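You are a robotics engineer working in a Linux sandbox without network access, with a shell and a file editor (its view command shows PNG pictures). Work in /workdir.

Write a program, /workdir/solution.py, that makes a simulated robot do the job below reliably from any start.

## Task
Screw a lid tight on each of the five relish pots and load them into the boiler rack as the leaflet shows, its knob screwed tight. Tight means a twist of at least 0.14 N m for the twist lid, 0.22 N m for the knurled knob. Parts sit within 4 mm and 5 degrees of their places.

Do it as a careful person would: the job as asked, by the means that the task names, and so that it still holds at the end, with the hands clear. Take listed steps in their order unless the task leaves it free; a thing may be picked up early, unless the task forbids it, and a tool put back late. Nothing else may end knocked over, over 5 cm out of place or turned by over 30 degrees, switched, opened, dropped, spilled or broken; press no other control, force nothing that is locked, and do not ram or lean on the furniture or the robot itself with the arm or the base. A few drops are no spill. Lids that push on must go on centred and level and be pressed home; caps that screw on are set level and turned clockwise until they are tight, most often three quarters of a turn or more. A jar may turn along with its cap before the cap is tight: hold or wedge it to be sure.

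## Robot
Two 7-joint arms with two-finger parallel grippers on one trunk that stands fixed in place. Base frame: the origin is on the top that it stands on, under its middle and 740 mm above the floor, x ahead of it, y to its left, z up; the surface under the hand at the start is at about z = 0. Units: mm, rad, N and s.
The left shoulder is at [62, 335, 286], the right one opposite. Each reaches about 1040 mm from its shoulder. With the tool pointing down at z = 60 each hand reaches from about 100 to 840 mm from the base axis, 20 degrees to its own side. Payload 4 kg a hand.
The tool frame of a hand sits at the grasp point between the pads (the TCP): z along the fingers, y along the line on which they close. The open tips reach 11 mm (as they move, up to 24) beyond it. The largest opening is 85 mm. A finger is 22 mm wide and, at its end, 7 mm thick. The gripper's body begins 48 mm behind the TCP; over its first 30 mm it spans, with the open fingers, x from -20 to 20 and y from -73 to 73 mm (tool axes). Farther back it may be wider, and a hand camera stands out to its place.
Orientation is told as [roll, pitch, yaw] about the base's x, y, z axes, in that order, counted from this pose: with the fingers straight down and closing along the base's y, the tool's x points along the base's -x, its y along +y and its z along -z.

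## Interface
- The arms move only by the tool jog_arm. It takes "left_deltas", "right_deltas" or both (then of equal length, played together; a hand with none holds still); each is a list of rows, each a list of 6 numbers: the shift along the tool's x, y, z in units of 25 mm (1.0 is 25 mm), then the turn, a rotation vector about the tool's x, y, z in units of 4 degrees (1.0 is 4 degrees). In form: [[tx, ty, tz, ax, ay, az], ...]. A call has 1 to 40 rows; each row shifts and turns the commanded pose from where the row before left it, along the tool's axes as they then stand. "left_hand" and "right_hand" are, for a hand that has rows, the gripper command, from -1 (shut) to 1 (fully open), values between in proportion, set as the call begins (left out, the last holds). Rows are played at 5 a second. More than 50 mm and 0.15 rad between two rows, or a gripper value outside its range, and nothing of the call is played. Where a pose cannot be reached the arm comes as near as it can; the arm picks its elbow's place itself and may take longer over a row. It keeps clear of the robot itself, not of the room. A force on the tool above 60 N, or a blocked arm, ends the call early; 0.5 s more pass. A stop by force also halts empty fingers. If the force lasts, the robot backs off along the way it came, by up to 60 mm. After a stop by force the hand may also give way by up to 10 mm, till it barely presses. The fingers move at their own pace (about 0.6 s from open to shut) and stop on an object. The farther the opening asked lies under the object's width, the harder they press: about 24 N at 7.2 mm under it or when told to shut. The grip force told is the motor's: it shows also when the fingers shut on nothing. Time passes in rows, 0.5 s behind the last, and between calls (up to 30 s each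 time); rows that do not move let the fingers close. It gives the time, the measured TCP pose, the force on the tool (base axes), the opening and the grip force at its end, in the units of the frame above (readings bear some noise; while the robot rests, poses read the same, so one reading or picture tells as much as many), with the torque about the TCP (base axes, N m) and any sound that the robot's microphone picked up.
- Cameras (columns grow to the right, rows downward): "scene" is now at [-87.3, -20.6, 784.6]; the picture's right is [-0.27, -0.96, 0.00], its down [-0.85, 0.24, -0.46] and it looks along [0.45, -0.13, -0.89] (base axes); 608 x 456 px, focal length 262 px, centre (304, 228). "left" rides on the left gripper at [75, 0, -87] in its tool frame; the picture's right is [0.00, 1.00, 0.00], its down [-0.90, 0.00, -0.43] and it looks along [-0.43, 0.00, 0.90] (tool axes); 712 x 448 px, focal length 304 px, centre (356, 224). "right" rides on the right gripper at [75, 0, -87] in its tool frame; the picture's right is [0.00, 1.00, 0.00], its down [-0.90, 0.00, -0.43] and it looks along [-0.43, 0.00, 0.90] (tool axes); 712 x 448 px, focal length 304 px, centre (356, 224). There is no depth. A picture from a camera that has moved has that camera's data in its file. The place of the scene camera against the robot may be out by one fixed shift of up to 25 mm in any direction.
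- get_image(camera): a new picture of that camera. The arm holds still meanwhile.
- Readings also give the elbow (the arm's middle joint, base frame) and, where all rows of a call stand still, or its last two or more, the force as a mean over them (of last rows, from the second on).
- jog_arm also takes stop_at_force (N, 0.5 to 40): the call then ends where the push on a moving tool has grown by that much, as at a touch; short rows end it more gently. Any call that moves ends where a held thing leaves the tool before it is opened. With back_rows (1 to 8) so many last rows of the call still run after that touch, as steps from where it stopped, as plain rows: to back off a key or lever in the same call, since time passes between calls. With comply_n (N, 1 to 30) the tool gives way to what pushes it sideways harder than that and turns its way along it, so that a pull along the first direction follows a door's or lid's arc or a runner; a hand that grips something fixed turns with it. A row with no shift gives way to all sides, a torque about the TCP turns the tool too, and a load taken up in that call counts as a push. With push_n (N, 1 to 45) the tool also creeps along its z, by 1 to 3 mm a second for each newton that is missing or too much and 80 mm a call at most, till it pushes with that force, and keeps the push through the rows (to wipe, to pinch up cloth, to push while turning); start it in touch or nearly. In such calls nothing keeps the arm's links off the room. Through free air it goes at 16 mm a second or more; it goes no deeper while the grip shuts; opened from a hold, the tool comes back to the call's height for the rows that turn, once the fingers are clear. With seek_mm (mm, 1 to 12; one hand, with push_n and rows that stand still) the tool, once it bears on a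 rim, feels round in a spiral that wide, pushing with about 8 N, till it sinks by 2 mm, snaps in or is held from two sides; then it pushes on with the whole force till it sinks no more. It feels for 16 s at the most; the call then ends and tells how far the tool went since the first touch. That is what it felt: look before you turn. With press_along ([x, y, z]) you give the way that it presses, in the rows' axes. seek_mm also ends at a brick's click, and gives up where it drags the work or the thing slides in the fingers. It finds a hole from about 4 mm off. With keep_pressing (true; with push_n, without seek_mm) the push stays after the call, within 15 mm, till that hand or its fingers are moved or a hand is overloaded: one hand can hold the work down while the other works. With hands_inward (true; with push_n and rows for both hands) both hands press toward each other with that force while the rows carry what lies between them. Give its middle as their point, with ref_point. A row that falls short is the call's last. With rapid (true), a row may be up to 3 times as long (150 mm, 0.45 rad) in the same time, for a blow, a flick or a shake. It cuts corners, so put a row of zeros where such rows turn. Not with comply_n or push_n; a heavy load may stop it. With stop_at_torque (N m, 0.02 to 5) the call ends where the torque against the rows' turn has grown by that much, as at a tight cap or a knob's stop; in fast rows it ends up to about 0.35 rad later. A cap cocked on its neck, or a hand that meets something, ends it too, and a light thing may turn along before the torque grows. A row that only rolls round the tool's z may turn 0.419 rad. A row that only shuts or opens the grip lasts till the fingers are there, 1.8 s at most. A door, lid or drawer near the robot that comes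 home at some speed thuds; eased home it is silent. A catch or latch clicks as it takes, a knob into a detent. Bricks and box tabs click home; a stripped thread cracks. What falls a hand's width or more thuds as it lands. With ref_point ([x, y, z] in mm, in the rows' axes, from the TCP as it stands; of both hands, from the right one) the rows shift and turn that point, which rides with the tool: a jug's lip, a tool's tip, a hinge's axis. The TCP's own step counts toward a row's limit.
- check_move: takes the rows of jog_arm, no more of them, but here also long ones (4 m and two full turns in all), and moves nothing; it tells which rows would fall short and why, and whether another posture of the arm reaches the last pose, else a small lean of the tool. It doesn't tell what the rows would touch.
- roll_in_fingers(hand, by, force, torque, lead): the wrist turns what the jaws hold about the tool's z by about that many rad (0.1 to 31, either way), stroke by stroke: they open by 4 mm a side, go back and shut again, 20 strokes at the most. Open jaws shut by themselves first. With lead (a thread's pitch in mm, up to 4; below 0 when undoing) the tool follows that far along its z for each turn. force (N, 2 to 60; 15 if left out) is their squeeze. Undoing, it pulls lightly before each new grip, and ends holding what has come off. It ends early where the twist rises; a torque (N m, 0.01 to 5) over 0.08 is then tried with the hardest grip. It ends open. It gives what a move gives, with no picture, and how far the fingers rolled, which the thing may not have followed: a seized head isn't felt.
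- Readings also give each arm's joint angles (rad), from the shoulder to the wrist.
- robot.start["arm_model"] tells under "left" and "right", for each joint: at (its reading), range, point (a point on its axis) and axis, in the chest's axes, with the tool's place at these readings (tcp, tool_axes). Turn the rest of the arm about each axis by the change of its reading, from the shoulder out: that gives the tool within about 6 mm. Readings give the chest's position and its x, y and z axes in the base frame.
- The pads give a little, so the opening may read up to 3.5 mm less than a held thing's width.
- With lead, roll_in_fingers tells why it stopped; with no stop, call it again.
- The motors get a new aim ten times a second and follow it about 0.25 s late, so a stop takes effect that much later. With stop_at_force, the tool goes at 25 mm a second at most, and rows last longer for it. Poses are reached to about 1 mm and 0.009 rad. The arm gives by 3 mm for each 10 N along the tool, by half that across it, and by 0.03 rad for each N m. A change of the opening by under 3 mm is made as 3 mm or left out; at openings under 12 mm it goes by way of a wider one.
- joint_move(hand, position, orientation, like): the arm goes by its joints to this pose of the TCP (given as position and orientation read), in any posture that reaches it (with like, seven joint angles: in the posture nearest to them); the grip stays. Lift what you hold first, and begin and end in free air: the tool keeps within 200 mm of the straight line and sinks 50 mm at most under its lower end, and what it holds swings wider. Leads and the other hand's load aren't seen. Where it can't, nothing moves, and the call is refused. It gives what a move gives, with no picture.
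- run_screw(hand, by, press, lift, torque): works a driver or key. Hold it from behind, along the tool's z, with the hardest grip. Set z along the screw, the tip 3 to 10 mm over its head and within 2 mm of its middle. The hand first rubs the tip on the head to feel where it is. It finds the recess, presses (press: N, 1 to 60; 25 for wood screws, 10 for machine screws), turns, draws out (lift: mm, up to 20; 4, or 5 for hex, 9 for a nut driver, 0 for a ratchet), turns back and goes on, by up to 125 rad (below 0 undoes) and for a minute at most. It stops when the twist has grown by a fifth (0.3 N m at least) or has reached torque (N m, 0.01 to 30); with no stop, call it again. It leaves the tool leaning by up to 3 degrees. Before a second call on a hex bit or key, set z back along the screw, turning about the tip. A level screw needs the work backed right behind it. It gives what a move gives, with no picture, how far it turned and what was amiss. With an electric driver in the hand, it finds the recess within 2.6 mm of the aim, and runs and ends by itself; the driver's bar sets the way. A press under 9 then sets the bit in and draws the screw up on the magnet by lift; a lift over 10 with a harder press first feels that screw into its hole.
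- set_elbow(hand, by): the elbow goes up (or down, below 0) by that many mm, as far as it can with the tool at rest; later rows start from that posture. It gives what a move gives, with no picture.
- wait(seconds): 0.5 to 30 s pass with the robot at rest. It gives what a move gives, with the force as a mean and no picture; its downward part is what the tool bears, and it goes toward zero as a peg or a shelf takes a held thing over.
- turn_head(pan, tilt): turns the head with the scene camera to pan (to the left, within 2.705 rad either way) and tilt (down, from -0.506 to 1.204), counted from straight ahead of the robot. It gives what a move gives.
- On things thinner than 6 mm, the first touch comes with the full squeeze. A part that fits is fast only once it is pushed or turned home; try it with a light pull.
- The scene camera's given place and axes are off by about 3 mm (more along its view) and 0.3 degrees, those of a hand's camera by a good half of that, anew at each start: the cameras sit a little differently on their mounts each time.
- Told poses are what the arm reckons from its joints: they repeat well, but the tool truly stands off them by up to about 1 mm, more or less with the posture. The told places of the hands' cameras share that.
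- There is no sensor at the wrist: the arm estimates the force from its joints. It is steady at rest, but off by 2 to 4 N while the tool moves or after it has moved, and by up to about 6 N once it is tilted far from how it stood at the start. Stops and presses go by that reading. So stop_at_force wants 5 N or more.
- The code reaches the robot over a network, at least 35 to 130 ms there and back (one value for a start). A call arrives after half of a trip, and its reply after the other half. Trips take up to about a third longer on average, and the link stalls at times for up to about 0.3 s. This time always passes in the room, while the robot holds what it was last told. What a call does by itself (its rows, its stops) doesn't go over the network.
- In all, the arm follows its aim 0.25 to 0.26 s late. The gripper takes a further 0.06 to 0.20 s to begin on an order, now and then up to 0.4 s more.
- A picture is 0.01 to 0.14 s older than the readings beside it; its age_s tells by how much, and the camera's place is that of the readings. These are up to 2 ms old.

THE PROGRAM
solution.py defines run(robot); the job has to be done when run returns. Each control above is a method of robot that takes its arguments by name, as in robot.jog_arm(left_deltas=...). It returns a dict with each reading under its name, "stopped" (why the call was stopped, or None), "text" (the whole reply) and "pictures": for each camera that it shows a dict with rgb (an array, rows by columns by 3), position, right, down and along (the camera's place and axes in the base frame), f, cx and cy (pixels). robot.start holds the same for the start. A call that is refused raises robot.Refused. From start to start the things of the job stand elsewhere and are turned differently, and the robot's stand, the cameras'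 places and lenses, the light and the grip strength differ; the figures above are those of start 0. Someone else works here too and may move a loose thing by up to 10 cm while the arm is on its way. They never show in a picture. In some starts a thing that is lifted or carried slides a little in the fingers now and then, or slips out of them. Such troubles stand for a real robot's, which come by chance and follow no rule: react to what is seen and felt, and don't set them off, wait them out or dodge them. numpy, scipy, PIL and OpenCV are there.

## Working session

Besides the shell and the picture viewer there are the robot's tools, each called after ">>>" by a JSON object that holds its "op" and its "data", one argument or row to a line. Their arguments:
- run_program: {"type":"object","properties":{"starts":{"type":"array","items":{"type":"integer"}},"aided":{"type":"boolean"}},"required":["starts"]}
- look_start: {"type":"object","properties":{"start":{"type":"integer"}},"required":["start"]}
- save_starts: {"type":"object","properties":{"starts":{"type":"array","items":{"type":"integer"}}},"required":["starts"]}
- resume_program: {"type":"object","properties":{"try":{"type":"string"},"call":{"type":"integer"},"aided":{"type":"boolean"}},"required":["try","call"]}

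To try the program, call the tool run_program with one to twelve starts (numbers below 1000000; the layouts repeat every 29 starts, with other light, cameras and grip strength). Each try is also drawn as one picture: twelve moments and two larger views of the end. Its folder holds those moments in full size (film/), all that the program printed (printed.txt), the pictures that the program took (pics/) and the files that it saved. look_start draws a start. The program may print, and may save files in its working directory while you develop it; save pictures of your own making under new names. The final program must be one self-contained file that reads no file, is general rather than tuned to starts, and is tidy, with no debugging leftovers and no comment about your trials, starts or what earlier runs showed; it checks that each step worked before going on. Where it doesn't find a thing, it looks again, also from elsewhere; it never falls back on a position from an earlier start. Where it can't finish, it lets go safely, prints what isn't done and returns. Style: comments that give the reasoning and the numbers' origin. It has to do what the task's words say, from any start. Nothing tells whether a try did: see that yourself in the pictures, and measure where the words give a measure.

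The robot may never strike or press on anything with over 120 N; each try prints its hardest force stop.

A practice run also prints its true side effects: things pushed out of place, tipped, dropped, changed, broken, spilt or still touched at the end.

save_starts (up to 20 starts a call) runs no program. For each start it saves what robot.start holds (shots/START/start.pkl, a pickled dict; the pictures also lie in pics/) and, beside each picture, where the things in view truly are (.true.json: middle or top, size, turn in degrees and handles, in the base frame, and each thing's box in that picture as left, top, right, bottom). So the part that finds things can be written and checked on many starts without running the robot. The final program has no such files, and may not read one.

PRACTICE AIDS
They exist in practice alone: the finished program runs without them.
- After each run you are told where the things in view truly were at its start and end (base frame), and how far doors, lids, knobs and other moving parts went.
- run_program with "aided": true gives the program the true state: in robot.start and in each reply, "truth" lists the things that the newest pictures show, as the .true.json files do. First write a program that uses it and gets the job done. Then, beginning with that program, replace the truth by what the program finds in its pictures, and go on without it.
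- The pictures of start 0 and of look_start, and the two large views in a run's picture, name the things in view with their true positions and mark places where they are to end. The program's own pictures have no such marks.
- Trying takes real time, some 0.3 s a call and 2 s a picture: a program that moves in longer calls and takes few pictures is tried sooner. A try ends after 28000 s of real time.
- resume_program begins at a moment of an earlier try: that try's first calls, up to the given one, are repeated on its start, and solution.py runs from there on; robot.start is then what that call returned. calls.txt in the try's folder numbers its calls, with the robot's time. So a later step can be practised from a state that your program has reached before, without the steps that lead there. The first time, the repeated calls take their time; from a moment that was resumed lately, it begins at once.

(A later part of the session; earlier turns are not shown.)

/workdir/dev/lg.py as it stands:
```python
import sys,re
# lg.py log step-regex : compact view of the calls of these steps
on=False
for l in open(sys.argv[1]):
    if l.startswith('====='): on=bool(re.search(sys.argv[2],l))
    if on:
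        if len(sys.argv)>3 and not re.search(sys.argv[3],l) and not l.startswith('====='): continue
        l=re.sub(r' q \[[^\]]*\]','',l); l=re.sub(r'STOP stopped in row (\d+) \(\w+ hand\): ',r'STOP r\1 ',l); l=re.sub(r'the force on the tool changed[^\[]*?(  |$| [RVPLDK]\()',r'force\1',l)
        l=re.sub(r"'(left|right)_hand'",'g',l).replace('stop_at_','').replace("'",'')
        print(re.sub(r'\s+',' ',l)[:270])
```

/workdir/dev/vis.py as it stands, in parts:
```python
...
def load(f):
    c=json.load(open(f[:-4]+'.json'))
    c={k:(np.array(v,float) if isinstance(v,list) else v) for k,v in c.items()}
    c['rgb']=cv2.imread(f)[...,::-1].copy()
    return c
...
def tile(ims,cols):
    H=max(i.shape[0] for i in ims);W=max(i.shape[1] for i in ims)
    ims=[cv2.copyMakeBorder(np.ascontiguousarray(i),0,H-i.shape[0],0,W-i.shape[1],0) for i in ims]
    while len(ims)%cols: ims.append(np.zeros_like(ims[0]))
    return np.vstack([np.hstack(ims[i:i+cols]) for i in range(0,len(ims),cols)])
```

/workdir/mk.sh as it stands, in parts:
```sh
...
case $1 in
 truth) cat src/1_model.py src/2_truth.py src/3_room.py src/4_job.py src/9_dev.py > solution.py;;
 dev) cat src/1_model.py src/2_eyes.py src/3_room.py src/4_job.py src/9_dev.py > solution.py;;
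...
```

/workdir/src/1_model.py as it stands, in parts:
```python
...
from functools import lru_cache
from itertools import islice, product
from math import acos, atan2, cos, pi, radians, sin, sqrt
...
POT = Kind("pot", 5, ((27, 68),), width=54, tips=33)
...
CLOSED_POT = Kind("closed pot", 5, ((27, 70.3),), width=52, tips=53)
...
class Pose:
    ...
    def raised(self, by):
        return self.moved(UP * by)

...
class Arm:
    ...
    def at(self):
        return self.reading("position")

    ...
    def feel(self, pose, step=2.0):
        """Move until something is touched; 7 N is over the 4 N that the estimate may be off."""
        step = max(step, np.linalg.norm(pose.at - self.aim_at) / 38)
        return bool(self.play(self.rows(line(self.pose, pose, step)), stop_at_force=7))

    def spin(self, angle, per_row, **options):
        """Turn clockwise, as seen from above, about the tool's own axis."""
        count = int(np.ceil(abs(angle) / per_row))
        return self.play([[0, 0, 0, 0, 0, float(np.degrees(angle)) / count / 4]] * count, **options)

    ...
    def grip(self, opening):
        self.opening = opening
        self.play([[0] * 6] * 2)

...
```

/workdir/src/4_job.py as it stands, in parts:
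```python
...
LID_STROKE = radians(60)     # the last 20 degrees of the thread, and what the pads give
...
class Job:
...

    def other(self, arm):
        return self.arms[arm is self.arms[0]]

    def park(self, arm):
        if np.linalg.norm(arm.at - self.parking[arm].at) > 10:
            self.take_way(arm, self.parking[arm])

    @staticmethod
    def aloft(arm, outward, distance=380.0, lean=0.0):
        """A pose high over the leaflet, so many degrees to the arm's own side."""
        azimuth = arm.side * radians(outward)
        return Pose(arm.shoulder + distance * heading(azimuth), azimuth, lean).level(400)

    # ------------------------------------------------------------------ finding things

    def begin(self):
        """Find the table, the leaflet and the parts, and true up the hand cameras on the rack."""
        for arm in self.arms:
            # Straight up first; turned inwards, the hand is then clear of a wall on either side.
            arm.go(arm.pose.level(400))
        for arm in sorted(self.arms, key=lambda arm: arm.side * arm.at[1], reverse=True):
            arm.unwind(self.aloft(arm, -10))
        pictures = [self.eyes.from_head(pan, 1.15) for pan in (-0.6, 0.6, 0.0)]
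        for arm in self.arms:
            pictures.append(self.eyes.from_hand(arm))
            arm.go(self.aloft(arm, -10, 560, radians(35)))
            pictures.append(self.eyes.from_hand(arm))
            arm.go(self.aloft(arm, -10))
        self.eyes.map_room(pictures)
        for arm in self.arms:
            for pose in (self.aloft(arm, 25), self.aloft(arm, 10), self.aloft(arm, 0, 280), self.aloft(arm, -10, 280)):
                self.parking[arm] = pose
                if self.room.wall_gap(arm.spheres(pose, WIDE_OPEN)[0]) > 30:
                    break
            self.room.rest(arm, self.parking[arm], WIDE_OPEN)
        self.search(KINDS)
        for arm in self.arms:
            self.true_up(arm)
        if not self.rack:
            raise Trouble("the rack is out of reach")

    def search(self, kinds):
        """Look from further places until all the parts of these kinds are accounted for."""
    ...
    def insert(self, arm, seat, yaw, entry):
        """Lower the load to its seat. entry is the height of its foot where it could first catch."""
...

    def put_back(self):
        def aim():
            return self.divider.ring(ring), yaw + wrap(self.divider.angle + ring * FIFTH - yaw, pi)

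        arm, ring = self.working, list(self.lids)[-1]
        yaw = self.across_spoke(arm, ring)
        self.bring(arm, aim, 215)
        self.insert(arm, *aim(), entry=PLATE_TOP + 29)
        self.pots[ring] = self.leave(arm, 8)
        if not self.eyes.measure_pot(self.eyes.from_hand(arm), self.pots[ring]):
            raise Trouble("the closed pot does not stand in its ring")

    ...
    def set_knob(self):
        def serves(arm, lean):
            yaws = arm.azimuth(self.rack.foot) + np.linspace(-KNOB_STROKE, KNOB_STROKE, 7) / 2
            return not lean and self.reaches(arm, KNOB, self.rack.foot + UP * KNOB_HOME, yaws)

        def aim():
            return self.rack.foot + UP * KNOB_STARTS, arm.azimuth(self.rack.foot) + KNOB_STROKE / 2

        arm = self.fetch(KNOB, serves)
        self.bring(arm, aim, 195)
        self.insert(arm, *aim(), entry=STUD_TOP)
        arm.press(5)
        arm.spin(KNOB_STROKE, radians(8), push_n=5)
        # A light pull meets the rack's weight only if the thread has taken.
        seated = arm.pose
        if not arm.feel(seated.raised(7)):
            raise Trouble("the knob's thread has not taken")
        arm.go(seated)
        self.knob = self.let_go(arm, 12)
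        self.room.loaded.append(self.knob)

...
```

>>> {"op": "run_program", "data": {
  "starts": [27,5,2,8,20,0,16,23],
  "aided": true
}}

```text
start 27: the program ran to its end; ended at 1102 s after 568 calls; force stops 0; side effects: none; picture: runs/021_start27/film.png
truly, at the start (base frame, mm): boiler rack middle [275.0, -17.0, 52.0], turned -97.0 degrees; ring divider middle [444.0, -432.0, 26.0], turned 129.0 degrees; relish pot middle [382.0, 208.0, 34.0], turned -89.0 degrees; relish pot middle [263.0, 148.0, 34.0], turned -80.0 degrees; relish pot middle [160.0, 308.0, 34.0], turned 108.0 degrees; relish pot middle [294.0, 292.0, 34.0], turned 100.0 degrees; relish pot middle [495.0, 245.0, 34.0], turned -122.0 degrees; clamp disc middle [464.0, 392.0, 9.0], turned 25.0 degrees; twist lid middle [225.0, -339.0, 6.0], turned 179.0 degrees; twist lid middle [149.0, -273.0, 6.0], turned -85.0 degrees; twist lid middle [263.0, -180.0, 6.0], turned -108.0 degrees; twist lid middle [400.0, -199.0, 6.0], turned -76.0 degrees; twist lid middle [96.0, -73.0, 6.0], turned -108.0 degrees; knurled knob middle [431.0, -108.0, 17.0], turned 166.0 degrees; leaflet middle [638.0, -30.0, 133.0], turned -94.0 degrees
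truly, at the end (base frame, mm): boiler rack middle [275.0, -17.0, 52.0], turned -98.0 degrees; ring divider middle [274.0, -12.0, 30.0], turned -170.0 degrees; relish pot middle [220.0, -10.0, 38.0], turned -76.0 degrees; relish pot middle [265.0, 39.0, 38.0], turned -114.0 degrees; relish pot middle [325.0, 9.0, 38.0], turned 128.0 degrees; relish pot middle [252.0, -68.0, 38.0], turned 0.0 degrees; relish pot middle [315.0, -56.0, 38.0], turned -146.0 degrees; clamp disc middle [275.0, -17.0, 84.0], turned -43.0 degrees; twist lid middle [325.0, 9.0, 69.0], turned 108.0 degrees; twist lid middle [315.0, -56.0, 69.0], turned -158.0 degrees; twist lid middle [265.0, 39.0, 69.0], turned -134.0 degrees; twist lid middle [252.0, -68.0, 69.0], turned -123.0 degrees; twist lid middle [220.0, -10.0, 69.0], turned 142.0 degrees; knurled knob middle [275.0, -17.0, 110.0], turned -109.0 degrees
table (np.float64(-40.0), np.float64(-640.0)) (np.float64(840.0), np.float64(590.0)) Leaflet(front=array([542.23385118, -23.30337852,   0.        ]), back=array([ 0.99756405, -0.06975647,  0.        ]))
tightening lid 2: the left arm stopped in row 6 (left hand): the held thing left the tool; the commanded pose is now the measured one
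The rack is loaded.

start 5: the program ran to its end; ended at 1068 s after 562 calls; force stops 0; side effects: none; picture: runs/021_start5/film.png
truly, at the start (base frame, mm): boiler rack middle [262.0, -22.0, 52.0], turned -89.0 degrees; ring divider middle [139.0, -496.0, 26.0], turned -107.0 degrees; relish pot middle [14.0, 104.0, 34.0], turned -132.0 degrees; relish pot middle [159.0, 209.0, 34.0], turned -73.0 degrees; relish pot middle [245.0, 246.0, 34.0], turned -16.0 degrees; relish pot middle [104.0, 84.0, 34.0], turned -67.0 degrees; relish pot middle [271.0, 121.0, 34.0], turned 89.0 degrees; clamp disc middle [401.0, 356.0, 9.0], turned 27.0 degrees; twist lid middle [85.0, -148.0, 6.0], turned -74.0 degrees; twist lid middle [82.0, -57.0, 6.0], turned -175.0 degrees; twist lid middle [402.0, -64.0, 6.0], turned -82.0 degrees; twist lid middle [271.0, -183.0, 6.0], turned 127.0 degrees; twist lid middle [366.0, -209.0, 6.0], turned 168.0 degrees; knurled knob middle [308.0, -285.0, 17.0], turned 75.0 degrees; leaflet middle [559.0, -47.0, 133.0], turned -87.0 degrees
truly, at the end (base frame, mm): boiler rack middle [262.0, -22.0, 52.0], turned -89.0 degrees; ring divider middle [260.0, -28.0, 30.0], turned -18.0 degrees; relish pot middle [205.0, -23.0, 38.0], turned 141.0 degrees; relish pot middle [307.0, 11.0, 38.0], turned -103.0 degrees; relish pot middle [244.0, 32.0, 38.0], turned 31.0 degrees; relish pot middle [307.0, -55.0, 38.0], turned -24.0 degrees; relish pot middle [243.0, -75.0, 38.0], turned 43.0 degrees; clamp disc middle [261.0, -22.0, 84.0], turned -38.0 degrees; twist lid middle [205.0, -23.0, 69.0], turned -167.0 degrees; twist lid middle [307.0, 11.0, 69.0], turned 114.0 degrees; twist lid middle [243.0, -75.0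, 69.0], turned -144.0 degrees; twist lid middle [307.0, -55.0, 69.0], turned 59.0 degrees; twist lid middle [244.0, 32.0, 69.0], turned 165.0 degrees; knurled knob middle [262.0, -22.0, 110.0], turned -139.0 degrees
table (np.float64(-100.0), np.float64(-650.0)) (np.float64(790.0), np.float64(580.0)) Leaflet(front=array([463.13156466, -52.0242518 ,   0.        ]), back=array([0.99862953, 0.05233596, 0.        ]))
The rack is loaded.

start 2: the program ran to its end; ended at 1031 s after 550 calls; force stops 0; side effects: none; picture: runs/021_start2/film.png
truly, at the start (base frame, mm): boiler rack middle [530.0, 50.0, 52.0], turned 180.0 degrees; ring divider middle [144.0, 145.0, 26.0], turned 90.0 degrees; relish pot middle [763.0, 295.0, 34.0], turned 140.0 degrees; relish pot middle [644.0, 207.0, 34.0], turned 14.0 degrees; relish pot middle [957.0, 224.0, 34.0], turned 8.0 degrees; relish pot middle [729.0, -119.0, 34.0], turned -17.0 degrees; relish pot middle [787.0, 56.0, 34.0], turned -83.0 degrees; clamp disc middle [964.0, -162.0, 9.0], turned 158.0 degrees; twist lid middle [505.0, 249.0, 6.0], turned -118.0 degrees; twist lid middle [457.0, -92.0, 6.0], turned 75.0 degrees; twist lid middle [591.0, -111.0, 6.0], turned -69.0 degrees; twist lid middle [272.0, 166.0, 6.0], turned 100.0 degrees; twist lid middle [192.0, -134.0, 6.0], turned -101.0 degrees; knurled knob middle [292.0, 42.0, 17.0], turned -90.0 degrees; leaflet middle [460.0, -266.0, 133.0], turned 179.0 degrees
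truly, at the end (base frame, mm): boiler rack middle [530.0, 50.0, 52.0], turned 180.0 degrees; ring divider middle [533.0, 45.0, 30.0], turned 35.0 degrees; relish pot middle [478.0, 67.0, 38.0], turned 131.0 degrees; relish pot middle [562.0, 3.0, 38.0], turned -20.0 degrees; relish pot middle [496.0, 4.0, 38.0], turned 78.0 degrees; relish pot middle [531.0, 106.0, 38.0], turned 67.0 degrees; relish pot middle [585.0, 66.0, 38.0], turned -37.0 degrees; clamp disc middle [530.0, 51.0, 84.0], turned -174.0 degrees; twist lid middle [531.0, 106.0, 69.0], turned 163.0 degrees; twist lid middle [562.0, 3.0, 69.0], turned -8.0 degrees; twist lid middle [585.0, 66.0, 69.0], turned -104.0 degrees; twist lid middle [478.0, 67.0, 69.0], turned 29.0 degrees; twist lid middle [496.0, 4.0, 69.0], turned -123.0 degrees; knurled knob middle [530.0, 50.0, 110.0], turned -10.0 degrees; leaflet middle [460.0, -266.0, 133.0], turned 179.0 degrees
table (np.float64(-70.0), np.float64(-480.0)) (np.float64(1170.0), np.float64(410.0)) Leaflet(front=array([ 461.67543102, -170.01462126,    0.        ]), back=array([-0.01745241, -0.9998477 ,  0.        ]))
The rack is loaded.

start 8: the program ran to its end; ended at 1103 s after 574 calls; force stops 0; side effects: none; picture: runs/021_start8/film.png
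truly, at the start (base frame, mm): boiler rack middle [204.0, 7.0, 52.0], turned -2.0 degrees; ring divider middle [440.0, -408.0, 26.0], turned 120.0 degrees; relish pot middle [396.0, 246.0, 34.0], turned -94.0 degrees; relish pot middle [297.0, 236.0, 34.0], turned -32.0 degrees; relish pot middle [279.0, 335.0, 34.0], turned 173.0 degrees; relish pot middle [416.0, 121.0, 34.0], turned -123.0 degrees; relish pot middle [140.0, 208.0, 34.0], turned -31.0 degrees; clamp disc middle [443.0, 407.0, 9.0], turned -114.0 degrees; twist lid middle [406.0, -2.0, 6.0], turned 143.0 degrees; twist lid middle [152.0, -298.0, 6.0], turned -95.0 degrees; twist lid middle [243.0, -430.0, 6.0], turned -175.0 degrees; twist lid middle [313.0, -204.0, 6.0], turned 8.0 degrees; twist lid middle [124.0, -174.0, 6.0], turned -148.0 degrees; knurled knob middle [247.0, -266.0, 17.0], turned 4.0 degrees; leaflet middle [633.0, 16.0, 133.0], turned -92.0 degrees
truly, at the end (base frame, mm): boiler rack middle [204.0, 7.0, 52.0], turned -2.0 degrees; ring divider middle [201.0, 12.0, 30.0], turned -146.0 degrees; relish pot middle [256.0, -12.0, 38.0], turned -87.0 degrees; relish pot middle [203.0, -50.0, 38.0], turned -88.0 degrees; relish pot middle [239.0, 50.0, 38.0], turned 52.0 degrees; relish pot middle [151.0, -9.0, 38.0], turned 118.0 degrees; relish pot middle [172.0, 54.0, 38.0], turned -20.0 degrees; clamp disc middle [204.0, 7.0, 84.0], turned 168.0 degrees; twist lid middle [151.0, -9.0, 69.0], turned 28.0 degrees; twist lid middle [256.0, -12.0, 69.0], turned -123.0 degrees; twist lid middle [239.0, 50.0, 69.0], turned -161.0 degrees; twist lid middle [203.0, -50.0, 69.0], turned -15.0 degrees; twist lid middle [172.0, 54.0, 69.0], turned 135.0 degrees; knurled knob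 middle [204.0, 7.0, 110.0], turned 109.0 degrees
table (np.float64(-50.0), np.float64(-630.0)) (np.float64(850.0), np.float64(610.0)) Leaflet(front=array([537.05848061,  19.35035168,   0.        ]), back=array([ 0.99939083, -0.0348995 ,  0.        ]))
The rack is loaded.

start 20: the program ran to its end; ended at 1242 s after 693 calls; force stops 3, the hardest at 83 N; side effects: none; picture: runs/021_start20/film.png
truly, at the start (base frame, mm): boiler rack middle [477.0, 80.0, 52.0], turned -179.0 degrees; ring divider middle [43.0, 158.0, 26.0], turned -12.0 degrees; relish pot middle [631.0, 5.0, 34.0], turned 174.0 degrees; relish pot middle [718.0, 260.0, 34.0], turned 125.0 degrees; relish pot middle [774.0, 62.0, 34.0], turned 58.0 degrees; relish pot middle [762.0, -102.0, 34.0], turned 64.0 degrees; relish pot middle [627.0, 255.0, 34.0], turned -52.0 degrees; clamp disc middle [946.0, -1.0, 9.0], turned -166.0 degrees; twist lid middle [315.0, 116.0, 6.0], turned 100.0 degrees; twist lid middle [193.0, 77.0, 6.0], turned -16.0 degrees; twist lid middle [284.0, 195.0, 6.0], turned 176.0 degrees; twist lid middle [188.0, -151.0, 6.0], turned 27.0 degrees; twist lid middle [326.0, -3.0, 6.0], turned -149.0 degrees; knurled knob middle [249.0, -1.0, 17.0], turned 106.0 degrees; leaflet middle [472.0, -214.0, 133.0], turned -177.0 degrees
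truly, at the end (base frame, mm): boiler rack middle [618.0, 113.0, 52.0], turned 73.0 degrees; ring divider middle [621.0, 118.0, 30.0], turned 146.0 degrees; relish pot middle [619.0, 57.0, 38.0], turned 44.0 degrees; relish pot middle [564.0, 95.0, 38.0], turned -66.0 degrees; relish pot middle [583.0, 158.0, 38.0], turned 98.0 degrees; clamp disc middle [618.0, 113.0, 84.0], turned 2.0 degrees; twist lid middle [649.0, 160.0, 69.0], turned -81.0 degrees; twist lid middle [619.0, 57.0, 69.0], turned -134.0 degrees; twist lid middle [564.0, 95.0, 69.0], turned -36.0 degrees; twist lid middle [671.0, 98.0, 69.0], turned -5.0 degrees; twist lid middle [583.0, 158.0, 69.0], turned 23.0 degrees; knurled knob middle [368.0, 32.0, 17.0], turned 147.0 degrees; leaflet middle [508.0, -323.0, 133.0], turned -171.0 degrees
table (np.float64(-130.0), np.float64(-440.0)) (np.float64(1100.0), np.float64(450.0)) Leaflet(front=array([ 466.9757482 , -118.13156466,    0.        ]), back=array([ 0.05233596, -0.99862953,  0.        ]))
setting the knob: the knob's thread has not taken
setting the knob: the right arm stopped in row 25 (right hand): the force on the tool passed its limit at 60 N (the readings are from after the stop); the commanded pose is now the measured one
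setting the knob: the right arm stopped in row 9 (right hand): the held thing left the tool; the commanded pose is now the measured one
setting the knob: the right arm stopped in row 22 (right hand): the force on the tool passed its limit at 60 N (the readings are from after the stop); the commanded pose is now the measured one
setting the knob: the right arm stopped in row 8 (right hand): the held thing left the tool; the commanded pose is now the measured one
setting the knob: the right arm stopped in row 23 (right hand): the force on the tool passed its limit at 83 N (the readings are from after the stop); the commanded pose is now the measured one
setting the knob: the right arm stopped in row 28 (right hand): the arm was blocked; the commanded pose is now the measured one
setting the knob: the knob's thread has not taken
Not done: setting the knob, tightening the knob

start 0: the program ran to its end; ended at 1172 s after 602 calls; force stops 0; side effects: none; picture: runs/021_start0/film.png
truly, at the start (base frame, mm): boiler rack middle [322.0, -142.0, 52.0], turned 90.0 degrees; ring divider middle [282.0, -618.0, 26.0], turned -124.0 degrees; relish pot middle [56.0, 117.0, 34.0], turned 158.0 degrees; relish pot middle [192.0, 95.0, 34.0], turned -95.0 degrees; relish pot middle [216.0, 6.0, 34.0], turned -175.0 degrees; relish pot middle [364.0, 52.0, 34.0], turned 19.0 degrees; relish pot middle [399.0, 172.0, 34.0], turned 111.0 degrees; clamp disc middle [244.0, 269.0, 9.0], turned 6.0 degrees; twist lid middle [165.0, -186.0, 6.0], turned 83.0 degrees; twist lid middle [374.0, -323.0, 6.0], turned -80.0 degrees; twist lid middle [84.0, -219.0, 6.0], turned 166.0 degrees; twist lid middle [248.0, -360.0, 6.0], turned 116.0 degrees; knurled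 knob middle [376.0, -448.0, 17.0], turned 135.0 degrees; leaflet middle [559.0, -183.0, 133.0], turned -96.0 degrees
truly, at the end (base frame, mm): boiler rack middle [322.0, -142.0, 52.0], turned 90.0 degrees; ring divider middle [317.0, -145.0, 30.0], turned -55.0 degrees; relish pot middle [276.0, -108.0, 38.0], turned 41.0 degrees; relish pot middle [378.0, -143.0, 38.0], turned -124.0 degrees; relish pot middle [275.0, -173.0, 38.0], turned 170.0 degrees; relish pot middle [338.0, -195.0, 38.0], turned 74.0 degrees; relish pot middle [339.0, -87.0, 38.0], turned 51.0 degrees; clamp disc middle [322.0, -143.0, 84.0], turned -36.0 degrees; twist lid middle [276.0, -108.0, 69.0], turned 135.0 degrees; twist lid middle [275.0, -173.0, 69.0], turned 22.0 degrees; twist lid middle [338.0, -195.0, 69.0], turned -154.0 degrees; twist lid middle [339.0, -87.0, 69.0], turned 106.0 degrees; twist lid middle [378.0, -143.0, 69.0], turned 49.0 degrees; knurled knob middle [322.0, -142.0, 110.0], turned -69.0 degrees; pressing board middle [370.0, 700.0, 15.0], turned -98.0 degrees; hinge pin middle [275.0, 690.0, 22.0], turned -90.0 degrees
table (np.float64(-50.0), np.float64(-800.0)) (np.float64(850.0), np.float64(430.0)) Leaflet(front=array([ 463.52589804, -172.96526753,    0.        ]), back=array([ 0.9945219 , -0.10452846,  0.        ]))
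The rack is loaded.

start 16: the program ran to its end; ended at 1120 s after 590 calls; force stops 0; side effects: none; picture: runs/021_start16/film.png
truly, at the start (base frame, mm): boiler rack middle [470.0, -50.0, 52.0], turned 0.0 degrees; ring divider middle [900.0, -216.0, 26.0], turned -70.0 degrees; relish pot middle [302.0, -164.0, 34.0], turned -158.0 degrees; relish pot middle [516.0, 111.0, 34.0], turned -135.0 degrees; relish pot middle [61.0, -106.0, 34.0], turned 169.0 degrees; relish pot middle [281.0, 19.0, 34.0], turned -96.0 degrees; relish pot middle [236.0, -288.0, 34.0], turned -69.0 degrees; clamp disc middle [148.0, 73.0, 9.0], turned -171.0 degrees; twist lid middle [701.0, -41.0, 6.0], turned 65.0 degrees; twist lid middle [497.0, -205.0, 6.0], turned 107.0 degrees; twist lid middle [833.0, -18.0, 6.0], turned -125.0 degrees; twist lid middle [665.0, -211.0, 6.0], turned 141.0 degrees; twist lid middle [635.0, 114.0, 6.0], turned 2.0 degrees; knurled knob middle [884.0, 111.0, 17.0], turned -162.0 degrees; leaflet middle [480.0, 287.0, 133.0], turned -5.0 degrees
truly, at the end (base frame, mm): boiler rack middle [471.0, -50.0, 52.0], turned 0.0 degrees; ring divider middle [466.0, -51.0, 30.0], turned -71.0 degrees; relish pot middle [524.0, -66.0, 38.0], turned 163.0 degrees; relish pot middle [419.0, -68.0, 38.0], turned -148.0 degrees; relish pot middle [438.0, -5.0, 38.0], turned -144.0 degrees; relish pot middle [471.0, -106.0, 38.0], turned -60.0 degrees; relish pot middle [504.0, -4.0, 38.0], turned 178.0 degrees; clamp disc middle [470.0, -50.0, 84.0], turned 145.0 degrees; twist lid middle [471.0, -106.0, 69.0], turned 6.0 degrees; twist lid middle [419.0, -68.0, 69.0], turned -1.0 degrees; twist lid middle [438.0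, -5.0, 69.0], turned 162.0 degrees; twist lid middle [504.0, -4.0, 69.0], turned 93.0 degrees; twist lid middle [524.0, -66.0, 69.0], turned -52.0 degrees; knurled knob middle [471.0, -50.0, 110.0], turned -91.0 degrees; leaflet middle [480.0, 287.0, 133.0], turned -5.0 degrees
table (np.float64(-140.0), np.float64(-400.0)) (np.float64(1100.0), np.float64(490.0)) Leaflet(front=array([471.6330487 , 191.36530898,   0.        ]), back=array([0.08715574, 0.9961947 , 0.        ]))
The rack is loaded.

start 23: the program ran to its end; ended at 1015 s after 553 calls; force stops 0; side effects: none; picture: runs/021_start23/film.png
truly, at the start (base frame, mm): boiler rack middle [523.0, 37.0, 52.0], turned -178.0 degrees; ring divider middle [56.0, 166.0, 26.0], turned 169.0 degrees; relish pot middle [624.0, 232.0, 34.0], turned 80.0 degrees; relish pot middle [718.0, 239.0, 34.0], turned -96.0 degrees; relish pot middle [901.0, 91.0, 34.0], turned 65.0 degrees; relish pot middle [747.0, 71.0, 34.0], turned -110.0 degrees; relish pot middle [694.0, -75.0, 34.0], turned 45.0 degrees; clamp disc middle [896.0, -60.0, 9.0], turned 44.0 degrees; twist lid middle [428.0, 210.0, 6.0], turned -20.0 degrees; twist lid middle [277.0, 147.0, 6.0], turned -168.0 degrees; twist lid middle [367.0, 29.0, 6.0], turned 163.0 degrees; twist lid middle [346.0, -72.0, 6.0], turned 180.0 degrees; twist lid middle [255.0, -73.0, 6.0], turned 178.0 degrees; knurled knob middle [523.0, 225.0, 17.0], turned -51.0 degrees; leaflet middle [528.0, -285.0, 133.0], turned -173.0 degrees
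truly, at the end (base frame, mm): boiler rack middle [522.0, 36.0, 52.0], turned -178.0 degrees; ring divider middle [526.0, 32.0, 30.0], turned 37.0 degrees; relish pot middle [575.0, 56.0, 38.0], turned 118.0 degrees; relish pot middle [469.0, 52.0, 38.0], turned -97.0 degrees; relish pot middle [491.0, -8.0, 38.0], turned -28.0 degrees; relish pot middle [521.0, 93.0, 38.0], turned -166.0 degrees; relish pot middle [556.0, -7.0, 38.0], turned -14.0 degrees; clamp disc middle [523.0, 37.0, 84.0], turned 60.0 degrees; twist lid middle [575.0, 56.0, 69.0], turned -75.0 degrees; twist lid middle [469.0, 52.0, 69.0], turned 130.0 degrees; twist lid middle [556.0, -7.0, 69.0], turned 71.0 degrees; twist lid middle [521.0, 93.0, 69.0], turned 149.0 degrees; twist lid middle [491.0, -8.0, 69.0], turned 112.0 degrees; knurled knob middle [522.0, 36.0, 110.0], turned 29.0 degrees; leaflet middle [528.0, -285.0, 133.0], turned -173.0 degrees
table (np.float64(-80.0), np.float64(-480.0)) (np.float64(1170.0), np.float64(410.0)) Leaflet(front=array([ 516.30054303, -189.71556944,    0.        ]), back=array([ 0.12186934, -0.99254615,  0.        ]))
The rack is loaded.
```

```bash
cd /workdir; python dev/lg.py runs/021_start20/log.txt "setting the knob" | sed -n 8,30p | cut -c1-250; echo; for s in 27 5 2 8 0 16 23; do python dev/lg.py runs/021_start$s/log.txt "setting the knob" "set_knob/(feel|spin)" | tail -2| cut -c1-220; done
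```

```text
484 844.5 r set_knob/fetch/pick/go dz-15 a0 [248.9, -1.1, 53.6] F [1.6, 0.3, -1.1] Tz -0.05 w 36.0 43.4 K(249,-1,16 y106 t0) 
486 849.8 r set_knob/bring/travel/take_way dz-142 a-97 [477.9, 79.0, 195.7] F [0.6, 0.0, -1.4] Tz -0.23 w 36.0 43.4 
487 851.6 r set_e b/bring/travel/take_way/lift_elbow dz0 a0 {by: 300} [477.6, 79.2, 196.1] F [0.1, -0.9, -0.8] Tz -0.09 w 36.0 44.0 [right hand out of reach, approached as far as the arm can: row 1] 
488 PIC right set_knob/bring/check_hold 
>>> LOAD knob [ 1.3 -0.8 -0.2] tilt 1 ang 0.2 
489 853.3 r set_knob/insert/go dz48 a-0 [478.1, 79.2, 147.9] F [1.0, -1.3, 0.4] Tz 0.09 w 36.0 43.3 
490 855.3 r set_knob/insert/feel dz12 a0 {force: 7} [476.9, 80.5, 138.0] F [-2.1, 0.1, 5.9] Tz -0.01 w 36.0 43.8 R(477,80,0 y-179 t0) V(472,81,4 y-107 t0) D(477,80,75 y-145 t0) K(477,80,101 y-157 t0) 
491 856.9 r set_knob/press dz0 a0 {push_n: 5} [476.9, 80.5, 138.0] F [-2.0, 1.0, 4.3] Tz -0.01 w 36.0 43.5 R(477,80,0 y-179 t0) V(472,81,4 y-107 t0) D(477,80,75 y-145 t0) K(477,80,101 y-157 t0) 
492 863.2 r set_knob/spin dz0 a225 {push_n: 5} [476.7, 80.7, 137.5] F [-1.7, 0.9, 1.5] Tz 0.06 w 36.0 43.5 R(477,80,0 y-179 t0) V(472,81,4 y-107 t0) D(477,80,75 y-145 t0) K(477,80,100 y-22 t0) 
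493 864.6 r set_knob/feel dz-7 a-0 {force: 7} [476.7, 80.7, 137.5] F [0.7, 4.0, -7.0] Tz 0.03 w 36.0 43.4 R(477,80,0 y-179 t0) V(472,81,4 y-107 t0) D(477,80,75 y-145 t0) K(477,80,100 y-22 t0) 
>>> setting the knob: the knobs thread has not taken 
494 866.9 r recover/go dz-47 a0 [478.3, 79.7, 189.4] F [0.9, -0.2, -21.3] Tz -0.03 w 36.0 42.8 
495 868.1 r recover/go dz4 a-0 [477.1, 81.4, 185.4] F [1.1, 0.7, -21.2] Tz -0.18 w 36.0 43.5 
497 874.1 r recover/put_down/travel/take_way dz133 a-126 [272.6, 16.2, 102.1] F [1.4, 0.2, -21.4] Tz -0.13 w 35.3 40.5 STOP r25 the force on the tool passed its limit at 60 N (the readings are from after th [stops so far: 1, the hardest at 60 N] R(26
>>> setting the knob: the right arm stopped in row 25 (right hand): the force on the tool passed its limit at 60 N (the readings are from after the stop); the commanded pose is now the measured one 
499 879.8 r /fetch/search/travel/park/take_way dz-301 a58 [338.8, -330.2, 401.3] F [-0.6, -1.4, -21.0] Tz 0.03 w 34.9 40.4 [stops so far: 1, the hardest at 60 N] 
501 883.8 l _knob/fetch/search/travel/take_way dz70 a65 [381.9, 59.7, 329.8] F [-0.2, -0.4, -0.1] Tz -0.03 w 60.5 0.0 [stops so far: 1, the hardest at 60 N] 
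502 PIC left set_knob/fetch/search 
504 888.0 l /fetch/search/travel/park/take_way dz-70 a-65 [404.5, 490.1, 400.3] F [1.9, -1.8, -0.8] Tz 0.04 w 60.5 0.0 [stops so far: 1, the hardest at 60 N] 
506 893.0 r _knob/fetch/search/travel/take_way dz70 a-40 [380.7, -60.9, 325.9] F [0.5, 0.1, -21.3] Tz 0.03 w 34.9 40.8 [stops so far: 1, the hardest at 60 N] 
507 894.3 r ob/fetch/search/travel/take_way/go dz-4 a0 [381.5, -59.0, 330.0] F [0.5, 0.1, -22.1] Tz -0.14 w 34.9 40.2 [stops so far: 1, the hardest at 60 N] 
508 PIC right set_knob/fetch/search 
510 899.2 r /fetch/search/travel/park/take_way dz-70 a40 [339.7, -330.6, 398.7] F [0.1, 0.7, -21.8] Tz -0.01 w 34.9 40.4 [stops so far: 1, the hardest at 60 N] 

493 923.2 l set_knob/spin dz0 a225 {push_n: 5} [275.0, -16.7, 137.7] F [-1.3, 1.2, 3.2] Tz 0.13 w 35.2 41.9 R(275,-17,0 y-98 t0) V(274,-12,4 y-170 t0) D(276,-17,75 y-43 t0) K(275,-17,100 y44 t0) 
494 924.6 l set_knob/feel dz-7 a-0 {force: 7} [275.0, -16.7, 137.7] F [-1.1, 0.4, 0.1] Tz 0.06 w 35.2 42.4 STOP r4 force R(275,-17,0 y-98 t0) V(274,-12,4 y-170 t0) D(276,-17,75 y-43 t0) K(275,-17,100 y44 t0) 
500 902.6 r set_knob/spin dz0 a225 {push_n: 5} [261.4, -22.2, 137.7] F [-1.3, 1.2, 6.1] Tz 0.27 w 36.1 21.9 R(262,-22,0 y-89 t0) V(260,-28,4 y-18 t0) D(261,-22,75 y-37 t0) K(262,-22,100 y9 t0) 
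501 904.0 r set_knob/feel dz-7 a0 {force: 7} [261.4, -22.2, 137.7] F [-0.5, 2.1, 0.1] Tz 0.21 w 36.1 21.7 STOP r4 force R(262,-22,0 y-89 t0) V(260,-28,4 y-18 t0) D(261,-22,75 y-37 t0) K(261,-22,100 y9 t0) 
488 878.9 r set_knob/spin dz0 a225 {push_n: 5} [530.5, 48.7, 137.8] F [-0.2, -3.4, 4.5] Tz 0.18 w 35.1 36.7 R(530,50,0 y180 t0) V(533,45,4 y35 t0) D(530,51,75 y-174 t0) K(530,50,100 y139 t0) 
489 880.5 r set_knob/feel dz-7 a0 {force: 7} [530.5, 48.7, 137.8] F [0.6, -3.2, -0.2] Tz 0.16 w 35.1 36.9 STOP r4 force R(530,50,0 y180 t0) V(533,45,4 y35 t0) D(530,51,75 y-174 t0) K(530,50,100 y139 t0) 
506 938.1 l set_knob/spin dz0 a225 {push_n: 5} [204.2, 6.9, 138.4] F [-0.1, 0.9, 7.4] Tz 0.08 w 35.2 41.7 R(204,7,0 y-2 t0) V(201,12,4 y-146 t0) D(204,8,75 y168 t0) K(204,7,100 y-100 t0) 
507 939.5 l set_knob/feel dz-7 a0 {force: 7} [204.2, 6.9, 138.4] F [0.1, -0.4, 0.9] Tz 0.04 w 35.2 42.0 STOP r4 force R(204,7,0 y-2 t0) V(201,12,4 y-146 t0) D(204,8,75 y168 t0) K(204,7,100 y-101 t0) 
526 986.6 r set_knob/spin dz0 a225 {push_n: 5} [322.4, -140.8, 137.7] F [1.1, 4.3, 3.2] Tz 0.13 w 35.9 23.7 R(322,-142,0 y90 t0) V(317,-145,4 y-54 t0) D(322,-143,75 y-36 t0) K(322,-142,100 y79 t0) 
527 987.9 r set_knob/feel dz-7 a0 {force: 7} [322.4, -140.9, 137.7] F [2.2, 3.4, 0.5] Tz 0.01 w 35.9 23.7 STOP r3 force R(322,-142,0 y90 t0) V(317,-145,4 y-54 t0) D(322,-143,75 y-36 t0) K(322,-142,100 y78 t0) 
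521 944.4 l set_knob/spin dz0 a225 {push_n: 5} [470.8, -49.8, 137.7] F [-1.8, 1.8, 4.8] Tz 0.01 w 35.1 42.8 R(471,-50,0 y0 t0) V(466,-51,4 y-71 t0) D(470,-50,75 y145 t0) K(471,-50,100 y58 t0) 
522 946.1 l set_knob/feel dz-7 a-0 {force: 7} [470.8, -49.8, 137.7] F [-0.6, 0.8, -0.9] Tz -0.01 w 35.1 42.9 STOP r4 force R(471,-50,0 y0 t0) V(466,-51,4 y-71 t0) D(470,-50,75 y145 t0) K(471,-50,100 y58 t0) 
491 858.1 l set_knob/spin dz0 a225 {push_n: 5} [523.9, 35.8, 137.9] F [1.7, 2.1, 4.4] Tz 0.1 w 35.7 32.6 R(523,37,0 y-178 t0) V(526,33,4 y37 t0) D(523,37,75 y60 t0) K(523,37,100 y178 t0) 
492 859.6 l set_knob/feel dz-7 a0 {force: 7} [523.8, 35.8, 137.9] F [3.7, 1.2, 0.6] Tz 0.07 w 35.7 32.5 STOP r4 force R(523,37,0 y-178 t0) V(526,33,4 y37 t0) D(523,37,75 y60 t0) K(523,37,100 y178 t0) 
```

```bash
cd /workdir; python dev/lg.py runs/021_start27/log.txt "tightening lid 2" | cut -c1-230 | head -24; cat > dev/lidrel.py <<'E'
import sys,re
for f in sys.argv[1:]:
    print(f); cur=None
    for l in open(f):
        if l.startswith('====='):
            if 'setting lid' in l or 'disc' in l:
                if cur: print('  ',' '.join(cur[1]))
                cur=[None,[]]
            if 'disc' in l: break
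        if cur is None: continue
        p=re.search(r'P\((-?\d+),(-?\d+),\d+ y(-?\d+) t(\d+)',l); q=re.search(r'L\((-?\d+),(-?\d+),(6\d|2\d\d) y(-?\d+)',l)
        if 'twist_lid/grip' in l: cur.append(prevT)
        m=re.search(r' Tz (\S+)',l)
        if m: prevT=float(m[1])
        if p and q:
            rel=int(p[3])-int(q[4])
            if cur[0] is None: cur[0]=rel; cur[1].append('g'+re.search(r' w \S+ (\S+)',l)[1])
            if 'set_lid/spin' in l: cur[1].append('%d |'%((rel-cur[0])%360))
            if 'twist_lid/spin' in l: cur[1].append('%d:%.2f'%((rel-cur[0])%360,cur[2]-float(re.search(r'other \[.*?\] (\S+)',l)[1])))
            if 'put_back/insert/feel' in l: cur[1].append('| tilt %s'%p[4])
            if 'put_back/leave/let' in l: cur[1].append('end %d'%((rel-cur[0])%360))
E
python dev/lidrel.py runs/021_start*/log.txt; grep -h -i -o "sound[^]]*\|heard[^]]*\|crack[^]]*\|thud[^]]*" runs/021_start*/log.txt | sort | uniq -c
```

```text
===== tightening lid 2 call 224 real 918 cpu 14 
226 440.1 l ghten_lid/lift_out/travel/take_way dz-5 a-180 {g: 0.41} [221.0, -10.5, 189.8] F [-0.9, -0.5, 0.5] Tz 0.11 other [0.4, -0.3, 0.0] 0.21 w 59.2 0.0 P(221,-10,4 y-90 t0) L(221,-10,64 y149 t0) 
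227 PIC left tighten_lid/lift_out 
228 442.2 l tighten_lid/lift_out/go dz89 a-0 [221.2, -9.9, 101.7] F [1.2, 0.2, 0.1] Tz -0.08 other [0.4, -0.3, 0.0] 0.22 w 59.2 0.1 P(221,-10,4 y-90 t0) L(221,-10,64 y149 t0) 
229 444.2 l tighten_lid/lift_out/feel dz24 a-0 {force: 7} [221.2, -10.4, 77.9] F [-1.0, -0.9, 1.3] Tz 0.18 other [0.5, -0.3, 0.0] 0.22 w 59.2 0.2 P(221,-10,4 y-90 t0) L(221,-10,64 y149 t0) 
230 446.1 l tighten_lid/lift_out/grip dz0 a0 {g: -1.0} [221.4, -10.3, 78.1] F [-1.3, -1.0, 1.3] Tz 0.14 other [0.4, -0.3, 0.0] 0.21 w 52.4 41.3 P(221,-10,4 y-90 t0) L(221,-10,63 y149 t0) 
231 448.2 l tighten_lid/lift_out/go dz-40 a-0 [222.0, -9.8, 117.4] F [-1.3, -1.5, -1.5] Tz -0.24 other [0.4, -0.3, 0.0] 0.21 w 52.4 41.4 P(221,-10,43 y-90 t0) L(221,-10,103 y149 t0) 
232 449.6 l tighten_lid/lift_out/go dz-98 a0 [221.5, -10.0, 215.4] F [1.1, -1.2, 0.6] Tz -0.1 other [0.4, -0.2, 0.0] 0.21 w 1.1 2.8 STOP r6 the held thing left the tool; the commanded pose is now the measured one [heard: thud] P(2
>>> tightening lid 2: the left arm stopped in row 6 (left hand): the held thing left the tool; the commanded pose is now the measured one 
233 451.3 l recover/grip dz0 a0 {g: 1.0} [221.4, -9.9, 215.4] F [0.7, -0.5, 1.7] Tz -0.14 w 85.1 0.0 
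234 PIC left recover 
236 453.4 l ghten_lid/lift_out/travel/take_way dz25 a-0 {g: 0.41} [220.0, -10.2, 190.1] F [0.3, 0.3, 0.2] Tz 0.03 other [0.5, -0.3, 0.0] 0.21 w 60.5 0.1 P(220,-9,4 y-95 t0) L(220,-9,64 y144 t0) 
237 PIC left tighten_lid/lift_out 
238 455.4 l tighten_lid/lift_out/go dz89 a-0 [219.7, -8.3, 101.3] F [-0.6, -1.0, 4.1] Tz 0.11 other [0.5, -0.3, 0.0] 0.21 w 60.5 0.1 P(220,-9,4 y-95 t0) L(220,-9,64 y144 t0) 
239 457.4 l tighten_lid/lift_out/feel dz24 a-0 {force: 7} [220.3, -8.9, 78.0] F [-0.9, -0.2, 3.1] Tz 0.19 other [0.5, -0.3, 0.0] 0.21 w 60.5 0.0 P(220,-9,4 y-95 t0) L(220,-9,64 y144 t0) 
240 459.4 l tighten_lid/lift_out/grip dz0 a0 {g: -1.0} [220.3, -8.9, 78.2] F [-1.0, -0.7, 4.0] Tz 0.15 other [0.4, -0.2, 0.0] 0.21 w 51.9 41.8 P(220,-9,4 y-95 t0) L(220,-9,63 y144 t0) 
241 461.4 l tighten_lid/lift_out/go dz-40 a0 [220.4, -9.1, 117.0] F [-0.6, -0.3, -0.9] Tz -0.08 other [0.4, -0.2, 0.0] 0.21 w 51.9 41.7 P(220,-9,43 y-95 t0) L(220,-9,103 y144 t0) 
242 463.2 l tighten_lid/lift_out/go dz-98 a0 [219.8, -9.2, 215.1] F [-1.3, -1.5, -1.4] Tz -0.16 other [0.4, -0.3, 0.0] 0.21 w 51.9 41.7 P(219,-9,141 y-95 t0) L(219,-9,200 y144 t0) 
244 468.3 l tighten_lid/travel/take_way dz-18 a-99 [372.6, 257.1, 232.4] F [-1.6, 0.6, -0.6] Tz 0.0 other [0.4, -0.2, 0.0] 0.21 w 51.9 41.8 P(373,256,158 y4 t0) L(373,256,218 y-117 t0) 
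245 PIC left tighten_lid/check_hold 
>>> LOAD pot [ 0.7 -1. -0.2] tilt 0 ang -87.9 
246 469.7 l tighten_lid/go dz-1 a-0 [372.7, 257.2, 233.8] F [-1.8, -0.1, -1.2] Tz -0.05 other [0.4, -0.2, 0.0] 0.21 w 51.9 41.7 P(373,256,160 y4 t0) L(373,256,219 y-117 t0) 
248 476.2 r tighten_lid/take_way dz198 a-58 {g: 1.0} [329.3, 177.0, 190.9] F [-6.7, -1.3, 1.3] Tz -0.67 other [-1.6, 0.0, -1.3] -0.04 w 85.1 0.1 
249 478.8 r tighten_lid/go dz85 a0 [368.9, 251.6, 184.0] F [-6.2, -1.4, 1.4] Tz -0.55 other [-1.8, 0.0, -1.2] -0.05 w 85.1 0.0 P(372,256,160 y4 t0) L(373,256,219 y-117 t0) 
runs/021_start0/log.txt
   g24.3 161 | 169:0.28 175:0.34 178:0.34 179:0.34 180:0.55 | tilt 1 end 179
   g23.4 156 | 165:0.13 170:0.57 | tilt 0 end 170
   g23.9 157 | 165:0.22 171:0.21 174:0.24 177:0.11 180:0.26 179:0.32 180:0.28 180:0.06 180:0.25 179:0.20 180:0.21 180:0.11 | tilt 0 end 179
   g23.5 159 | 167:0.10 173:0.19 175:0.21 178:0.24 179:0.22 179:0.28 179:0.23 179:0.54 | tilt 0 end 180
   g23.7 158 | 166:0.20 172:0.15 175:0.15 178:0.38 179:0.73 | tilt 1 end 180
runs/021_start16/log.txt
   g42.5 162 | 169:0.24 175:0.26 178:0.25 180:0.43 | tilt 1 end 179
   g43.0 159 | 168:0.33 173:0.40 | tilt 0 end 173
   g42.5 161 | 170:0.07 176:0.11 179:0.15 180:0.45 | tilt 0 end 180
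   g43.0 164 | 173:0.23 179:0.25 180:0.45 | tilt 0 end 180
   g42.9 160 | 167:0.12 173:0.36 176:0.38 179:0.36 180:0.56 | tilt 0 end 180
runs/021_start2/log.txt
   g36.5 161 | 169:0.30 175:0.32 178:0.43 | tilt 0 end 178
   g36.4 163 | 171:0.32 177:0.28 180:0.40 | tilt 0 end 179
   g37.2 161 | 169:0.12 175:0.22 178:0.24 180:0.41 | tilt 1 end 180
   g37.0 159 | 167:0.27 173:0.32 176:0.56 | tilt 1 end 176
   g36.5 165 | 173:0.22 179:0.30 180:0.44 | tilt 1 end 180
runs/021_start20/log.txt
   g44.1 162 | 170:0.21 176:0.32 179:0.52 | tilt 0 end 179
   g43.7 162 | 170:0.30 177:0.23 179:0.22 180:0.71 | tilt 0 end 180
   g43.1 159 | 167:0.09 173:0.18 176:0.18 179:0.19 180:0.35 180:0.55 | tilt 0 end 180
   g43.5 156 | 165:0.17 170:0.23 173:0.27 176:0.27 179:0.26 180:0.56 | tilt 0 end 180
   g43.5 158 | 165:0.02 171:0.07 174:0.07 177:0.22 180:0.19 180:1.03 | tilt 0 end 180
runs/021_start23/log.txt
   g32.7 157 | 164:0.27 168:0.14 171:0.25 174:0.26 176:0.19 179:0.30 180:0.45 | tilt 0 end 180
   g32.6 159 | 168:0.08 174:0.10 177:0.12 179:0.12 180:0.37 180:0.42 | tilt 1 end 180
   g33.2 160 | 167:0.22 173:0.27 176:0.33 179:0.30 180:0.45 | tilt 0 end 180
   g31.6 160 | 167:0.05 173:0.11 176:0.16 179:0.18 180:0.50 | tilt 1 end 179
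   g32.5 168 | 176:-0.02 182:-0.04 185:0.14 188:0.24 190:0.18 191:0.44 | tilt 1 end 191
runs/021_start27/log.txt
   g41.9 157 | 165:0.28 171:0.31 174:0.46 | tilt 0 end 174
   g41.2 157 | 165:0.36 171:0.28 174:0.25 177:0.39 | tilt 0 end 177
   g41.8 157 | 165:-0.01 171:0.04 174:0.14 177:0.08 181:-0.03 181:0.87 | tilt 0 end 180
   g41.6 159 | 167:0.11 173:0.30 176:0.10 179:0.09 180:0.49 | tilt 0 end 180
   g41.0 156 | 165:0.06 171:0.30 174:0.22 177:0.22 180:0.11 180:0.32 179:0.57 | tilt 0 end 180
runs/021_start5/log.txt
   g21.8 161 | 169:0.17 173:0.24 173:0.23 173:0.35 176:0.31 178:0.49 | tilt 0 end 179
   g21.9 161 | 168:0.44 | tilt 0 end 168
   g21.5 160 | 168:0.42 | tilt 0 end 168
   g22.0 161 | 168:0.02 174:0.23 177:0.28 180:0.36 180:0.40 | tilt 0 end 180
   g21.6 160 | 168:0.14 174:0.22 177:0.21 179:0.22 179:0.24 179:0.75 | tilt 0 end 180
runs/021_start8/log.txt
   g41.9 159 | 168:-0.07 174:0.25 177:0.13 180:0.17 181:0.67 | tilt 0 end 180
   g42.0 157 | 166:0.17 171:0.24 175:0.14 177:0.27 180:0.31 180:0.25 180:0.85 | tilt 1 end 180
   g41.6 166 | 174:0.36 180:0.34 181:0.27 180:0.43 | tilt 0 end 180
   g42.1 157 | 165:0.21 170:0.12 173:0.19 176:0.22 179:0.21 180:0.57 | tilt 0 end 180
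   g41.6 158 | 167:0.25 173:0.32 176:0.33 179:0.35 180:0.76 | tilt 1 end 180
      1 heard: thud'
```

```bash
cd /workdir; python - <<'E'
p='src/4_job.py'; s=open(p).read()
a=s.index("    @staticmethod\n    def twist_lid"); b=s.index("    def put_back(self):")
s=s[:a]+'''    @staticmethod
    def twist_lid(arm, helper):
        """Hold the pot and turn the lid in small steps; True once it is tight.

        0.14 N m are asked for. The resting helper's reading of the twist may be off by 0.25, so
        it has to show 0.65 before the 24 degrees that are left of the thread, or 0.38 after them.
        """
        slack = helper.twist
        helper.grip(0)
        if abs(helper.width - POT.width) > 3.5:
            return False
        for stroke in range(4):
            if stroke:
                arm.grip(CLOSED_POT.width + 8)
                arm.spin(-LID_STROKE, radians(20))
                arm.grip(0)
            twists = []
            for before, turned in pairwise((0, 12, 15, 18, 21, 24, 27, 30, 36, 42, 48, 54, 60)):
                arm.spin(radians(turned - before), radians(3))
                twists.append(slack - helper.twist)
                if twists[-1] > (0.65 if turned < 24 else 0.38):
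                    return True
            # A weak grip slips on the lid before that.
            if np.median(twists[-6:]) > 0.2:
                return True
        return False

'''+s[b:]
s=s.replace('''        # A light pull meets the rack's weight only if the thread has taken.
        seated = arm.pose
        if not arm.feel(seated.raised(7)):
            raise''','''        # If the thread has taken, the rack's 21 N hold the hand back from a pull of 7 mm.
        seated = arm.pose
        arm.feel(seated.raised(7))
        if arm.at[2] > seated.at[2] + 5:
            raise''')
open(p,'w').write(s)
p='src/1_model.py'; s=open(p).read()
s=s.replace("from itertools import islice, product","from itertools import islice, pairwise, product")
open(p,'w').write(s)
E
python -V; cat > dev/ds.py <<'E'
"""dataset of logged pictures with truth"""
import json,glob,os,cv2,numpy as np,pickle
def index(run):
    recs=[json.loads(l) for l in open(f'/workdir/runs/{run}/pics.jsonl')]
    files=sorted(f for f in glob.glob(f'/workdir/runs/{run}/pics/*.png') if not os.path.basename(f).startswith('000_'))
    meta={f:json.load(open(f[:-4]+'.json')) for f in files}
    out=[]
    for r in recs:
        m=[f for f in files if f.endswith(r['cam']+'.png') and np.allclose(meta[f]['position'],r['position'],atol=0.06)]
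        if m: r['file']=m[0]; files.remove(m[0]); r['run']=run; out.append(r)
    return out
def picture(r):
    c=json.load(open(r['file'][:-4]+'.json')); c['rgb']=cv2.imread(r['file'])[...,::-1].copy(); return c
def runs(pat='0[12][168]_*'): return sorted(os.path.basename(os.path.dirname(f)) for f in glob.glob(f'/workdir/runs/{pat}/pics.jsonl'))
_c={}
def allrecs(pat='0[12][18]_*'):
    return [r for run in runs(pat) for r in index(run)]
if __name__=='__main__':
    from collections import Counter
    R=allrecs(); print(len(R),runs('0[12][18]_*')); print(Counter(r['who'].split('/')[-1] for r in R)); print(json.dumps({k:v for k,v in R[20].items() if k not in('truth','things')})); print(R[20]['truth'][0]); print(open(R[20]['file'][:-4]+'.json').read())
E
python dev/ds.py
```

```text
Python 3.13.15
932 ['018_start10', '018_start11', '018_start15', '018_start27', '021_start0', '021_start16', '021_start2', '021_start20', '021_start23', '021_start27', '021_start5', '021_start8']
Counter({'pick': 364, 'check_hold': 237, 'set_pot': 60, 'begin': 48, 'true_up': 48, 'lift_out': 41, 'put_back': 40, 'from_head': 36, 'search': 30, 'look_at_rack': 15, 'set_disc': 12, 'recover': 1})
{"n": 78, "step": "setting pot 2", "who": "set_pot/fetch/pick", "cam": "left", "position": [438.9, -71.2, 188.4], "read": {"position": [387.3, -15.1, 102.1], "orientation": [-0.004, -0.004, 2.325], "grip_width": 69.9}, "load": null, "file": "/workdir/runs/018_start10/pics/096_left.png", "run": "018_start10"}
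{'name': 'boiler rack', 'centre': [499.0, -189.0, 52.0], 'size': [188.0, 188.0, 103.0], 'yaw': 17.0, 'tilt': 0, 'foot_top_z': [0.0, 103.0]}
{"position": [438.9, -71.2, 188.4], "right": [-0.7294, -0.6841, -0.0033], "down": [-0.6175, 0.6563, 0.4337], "along": [-0.2945, 0.3183, -0.9011], "f": 304.2, "cx": 356.0, "cy": 224.0, "age_s": 0.075}
```

```bash
cd /workdir; python - <<'E'
import sys; sys.path.insert(0,'dev')
from ds import *; from vis import tile
R=index('021_start2')
ims=[]
for r in R[:12]:
    im=cv2.imread(r['file']); cv2.putText(im,r['who'][-20:]+' '+r['cam'],(5,20),0,0.7,(0,0,255),2); ims.append(cv2.resize(im,None,fx=.66,fy=.66,interpolation=cv2.INTER_AREA))
cv2.imwrite('v/a.png',tile(ims,3))
E
```

```text
(no output)
```

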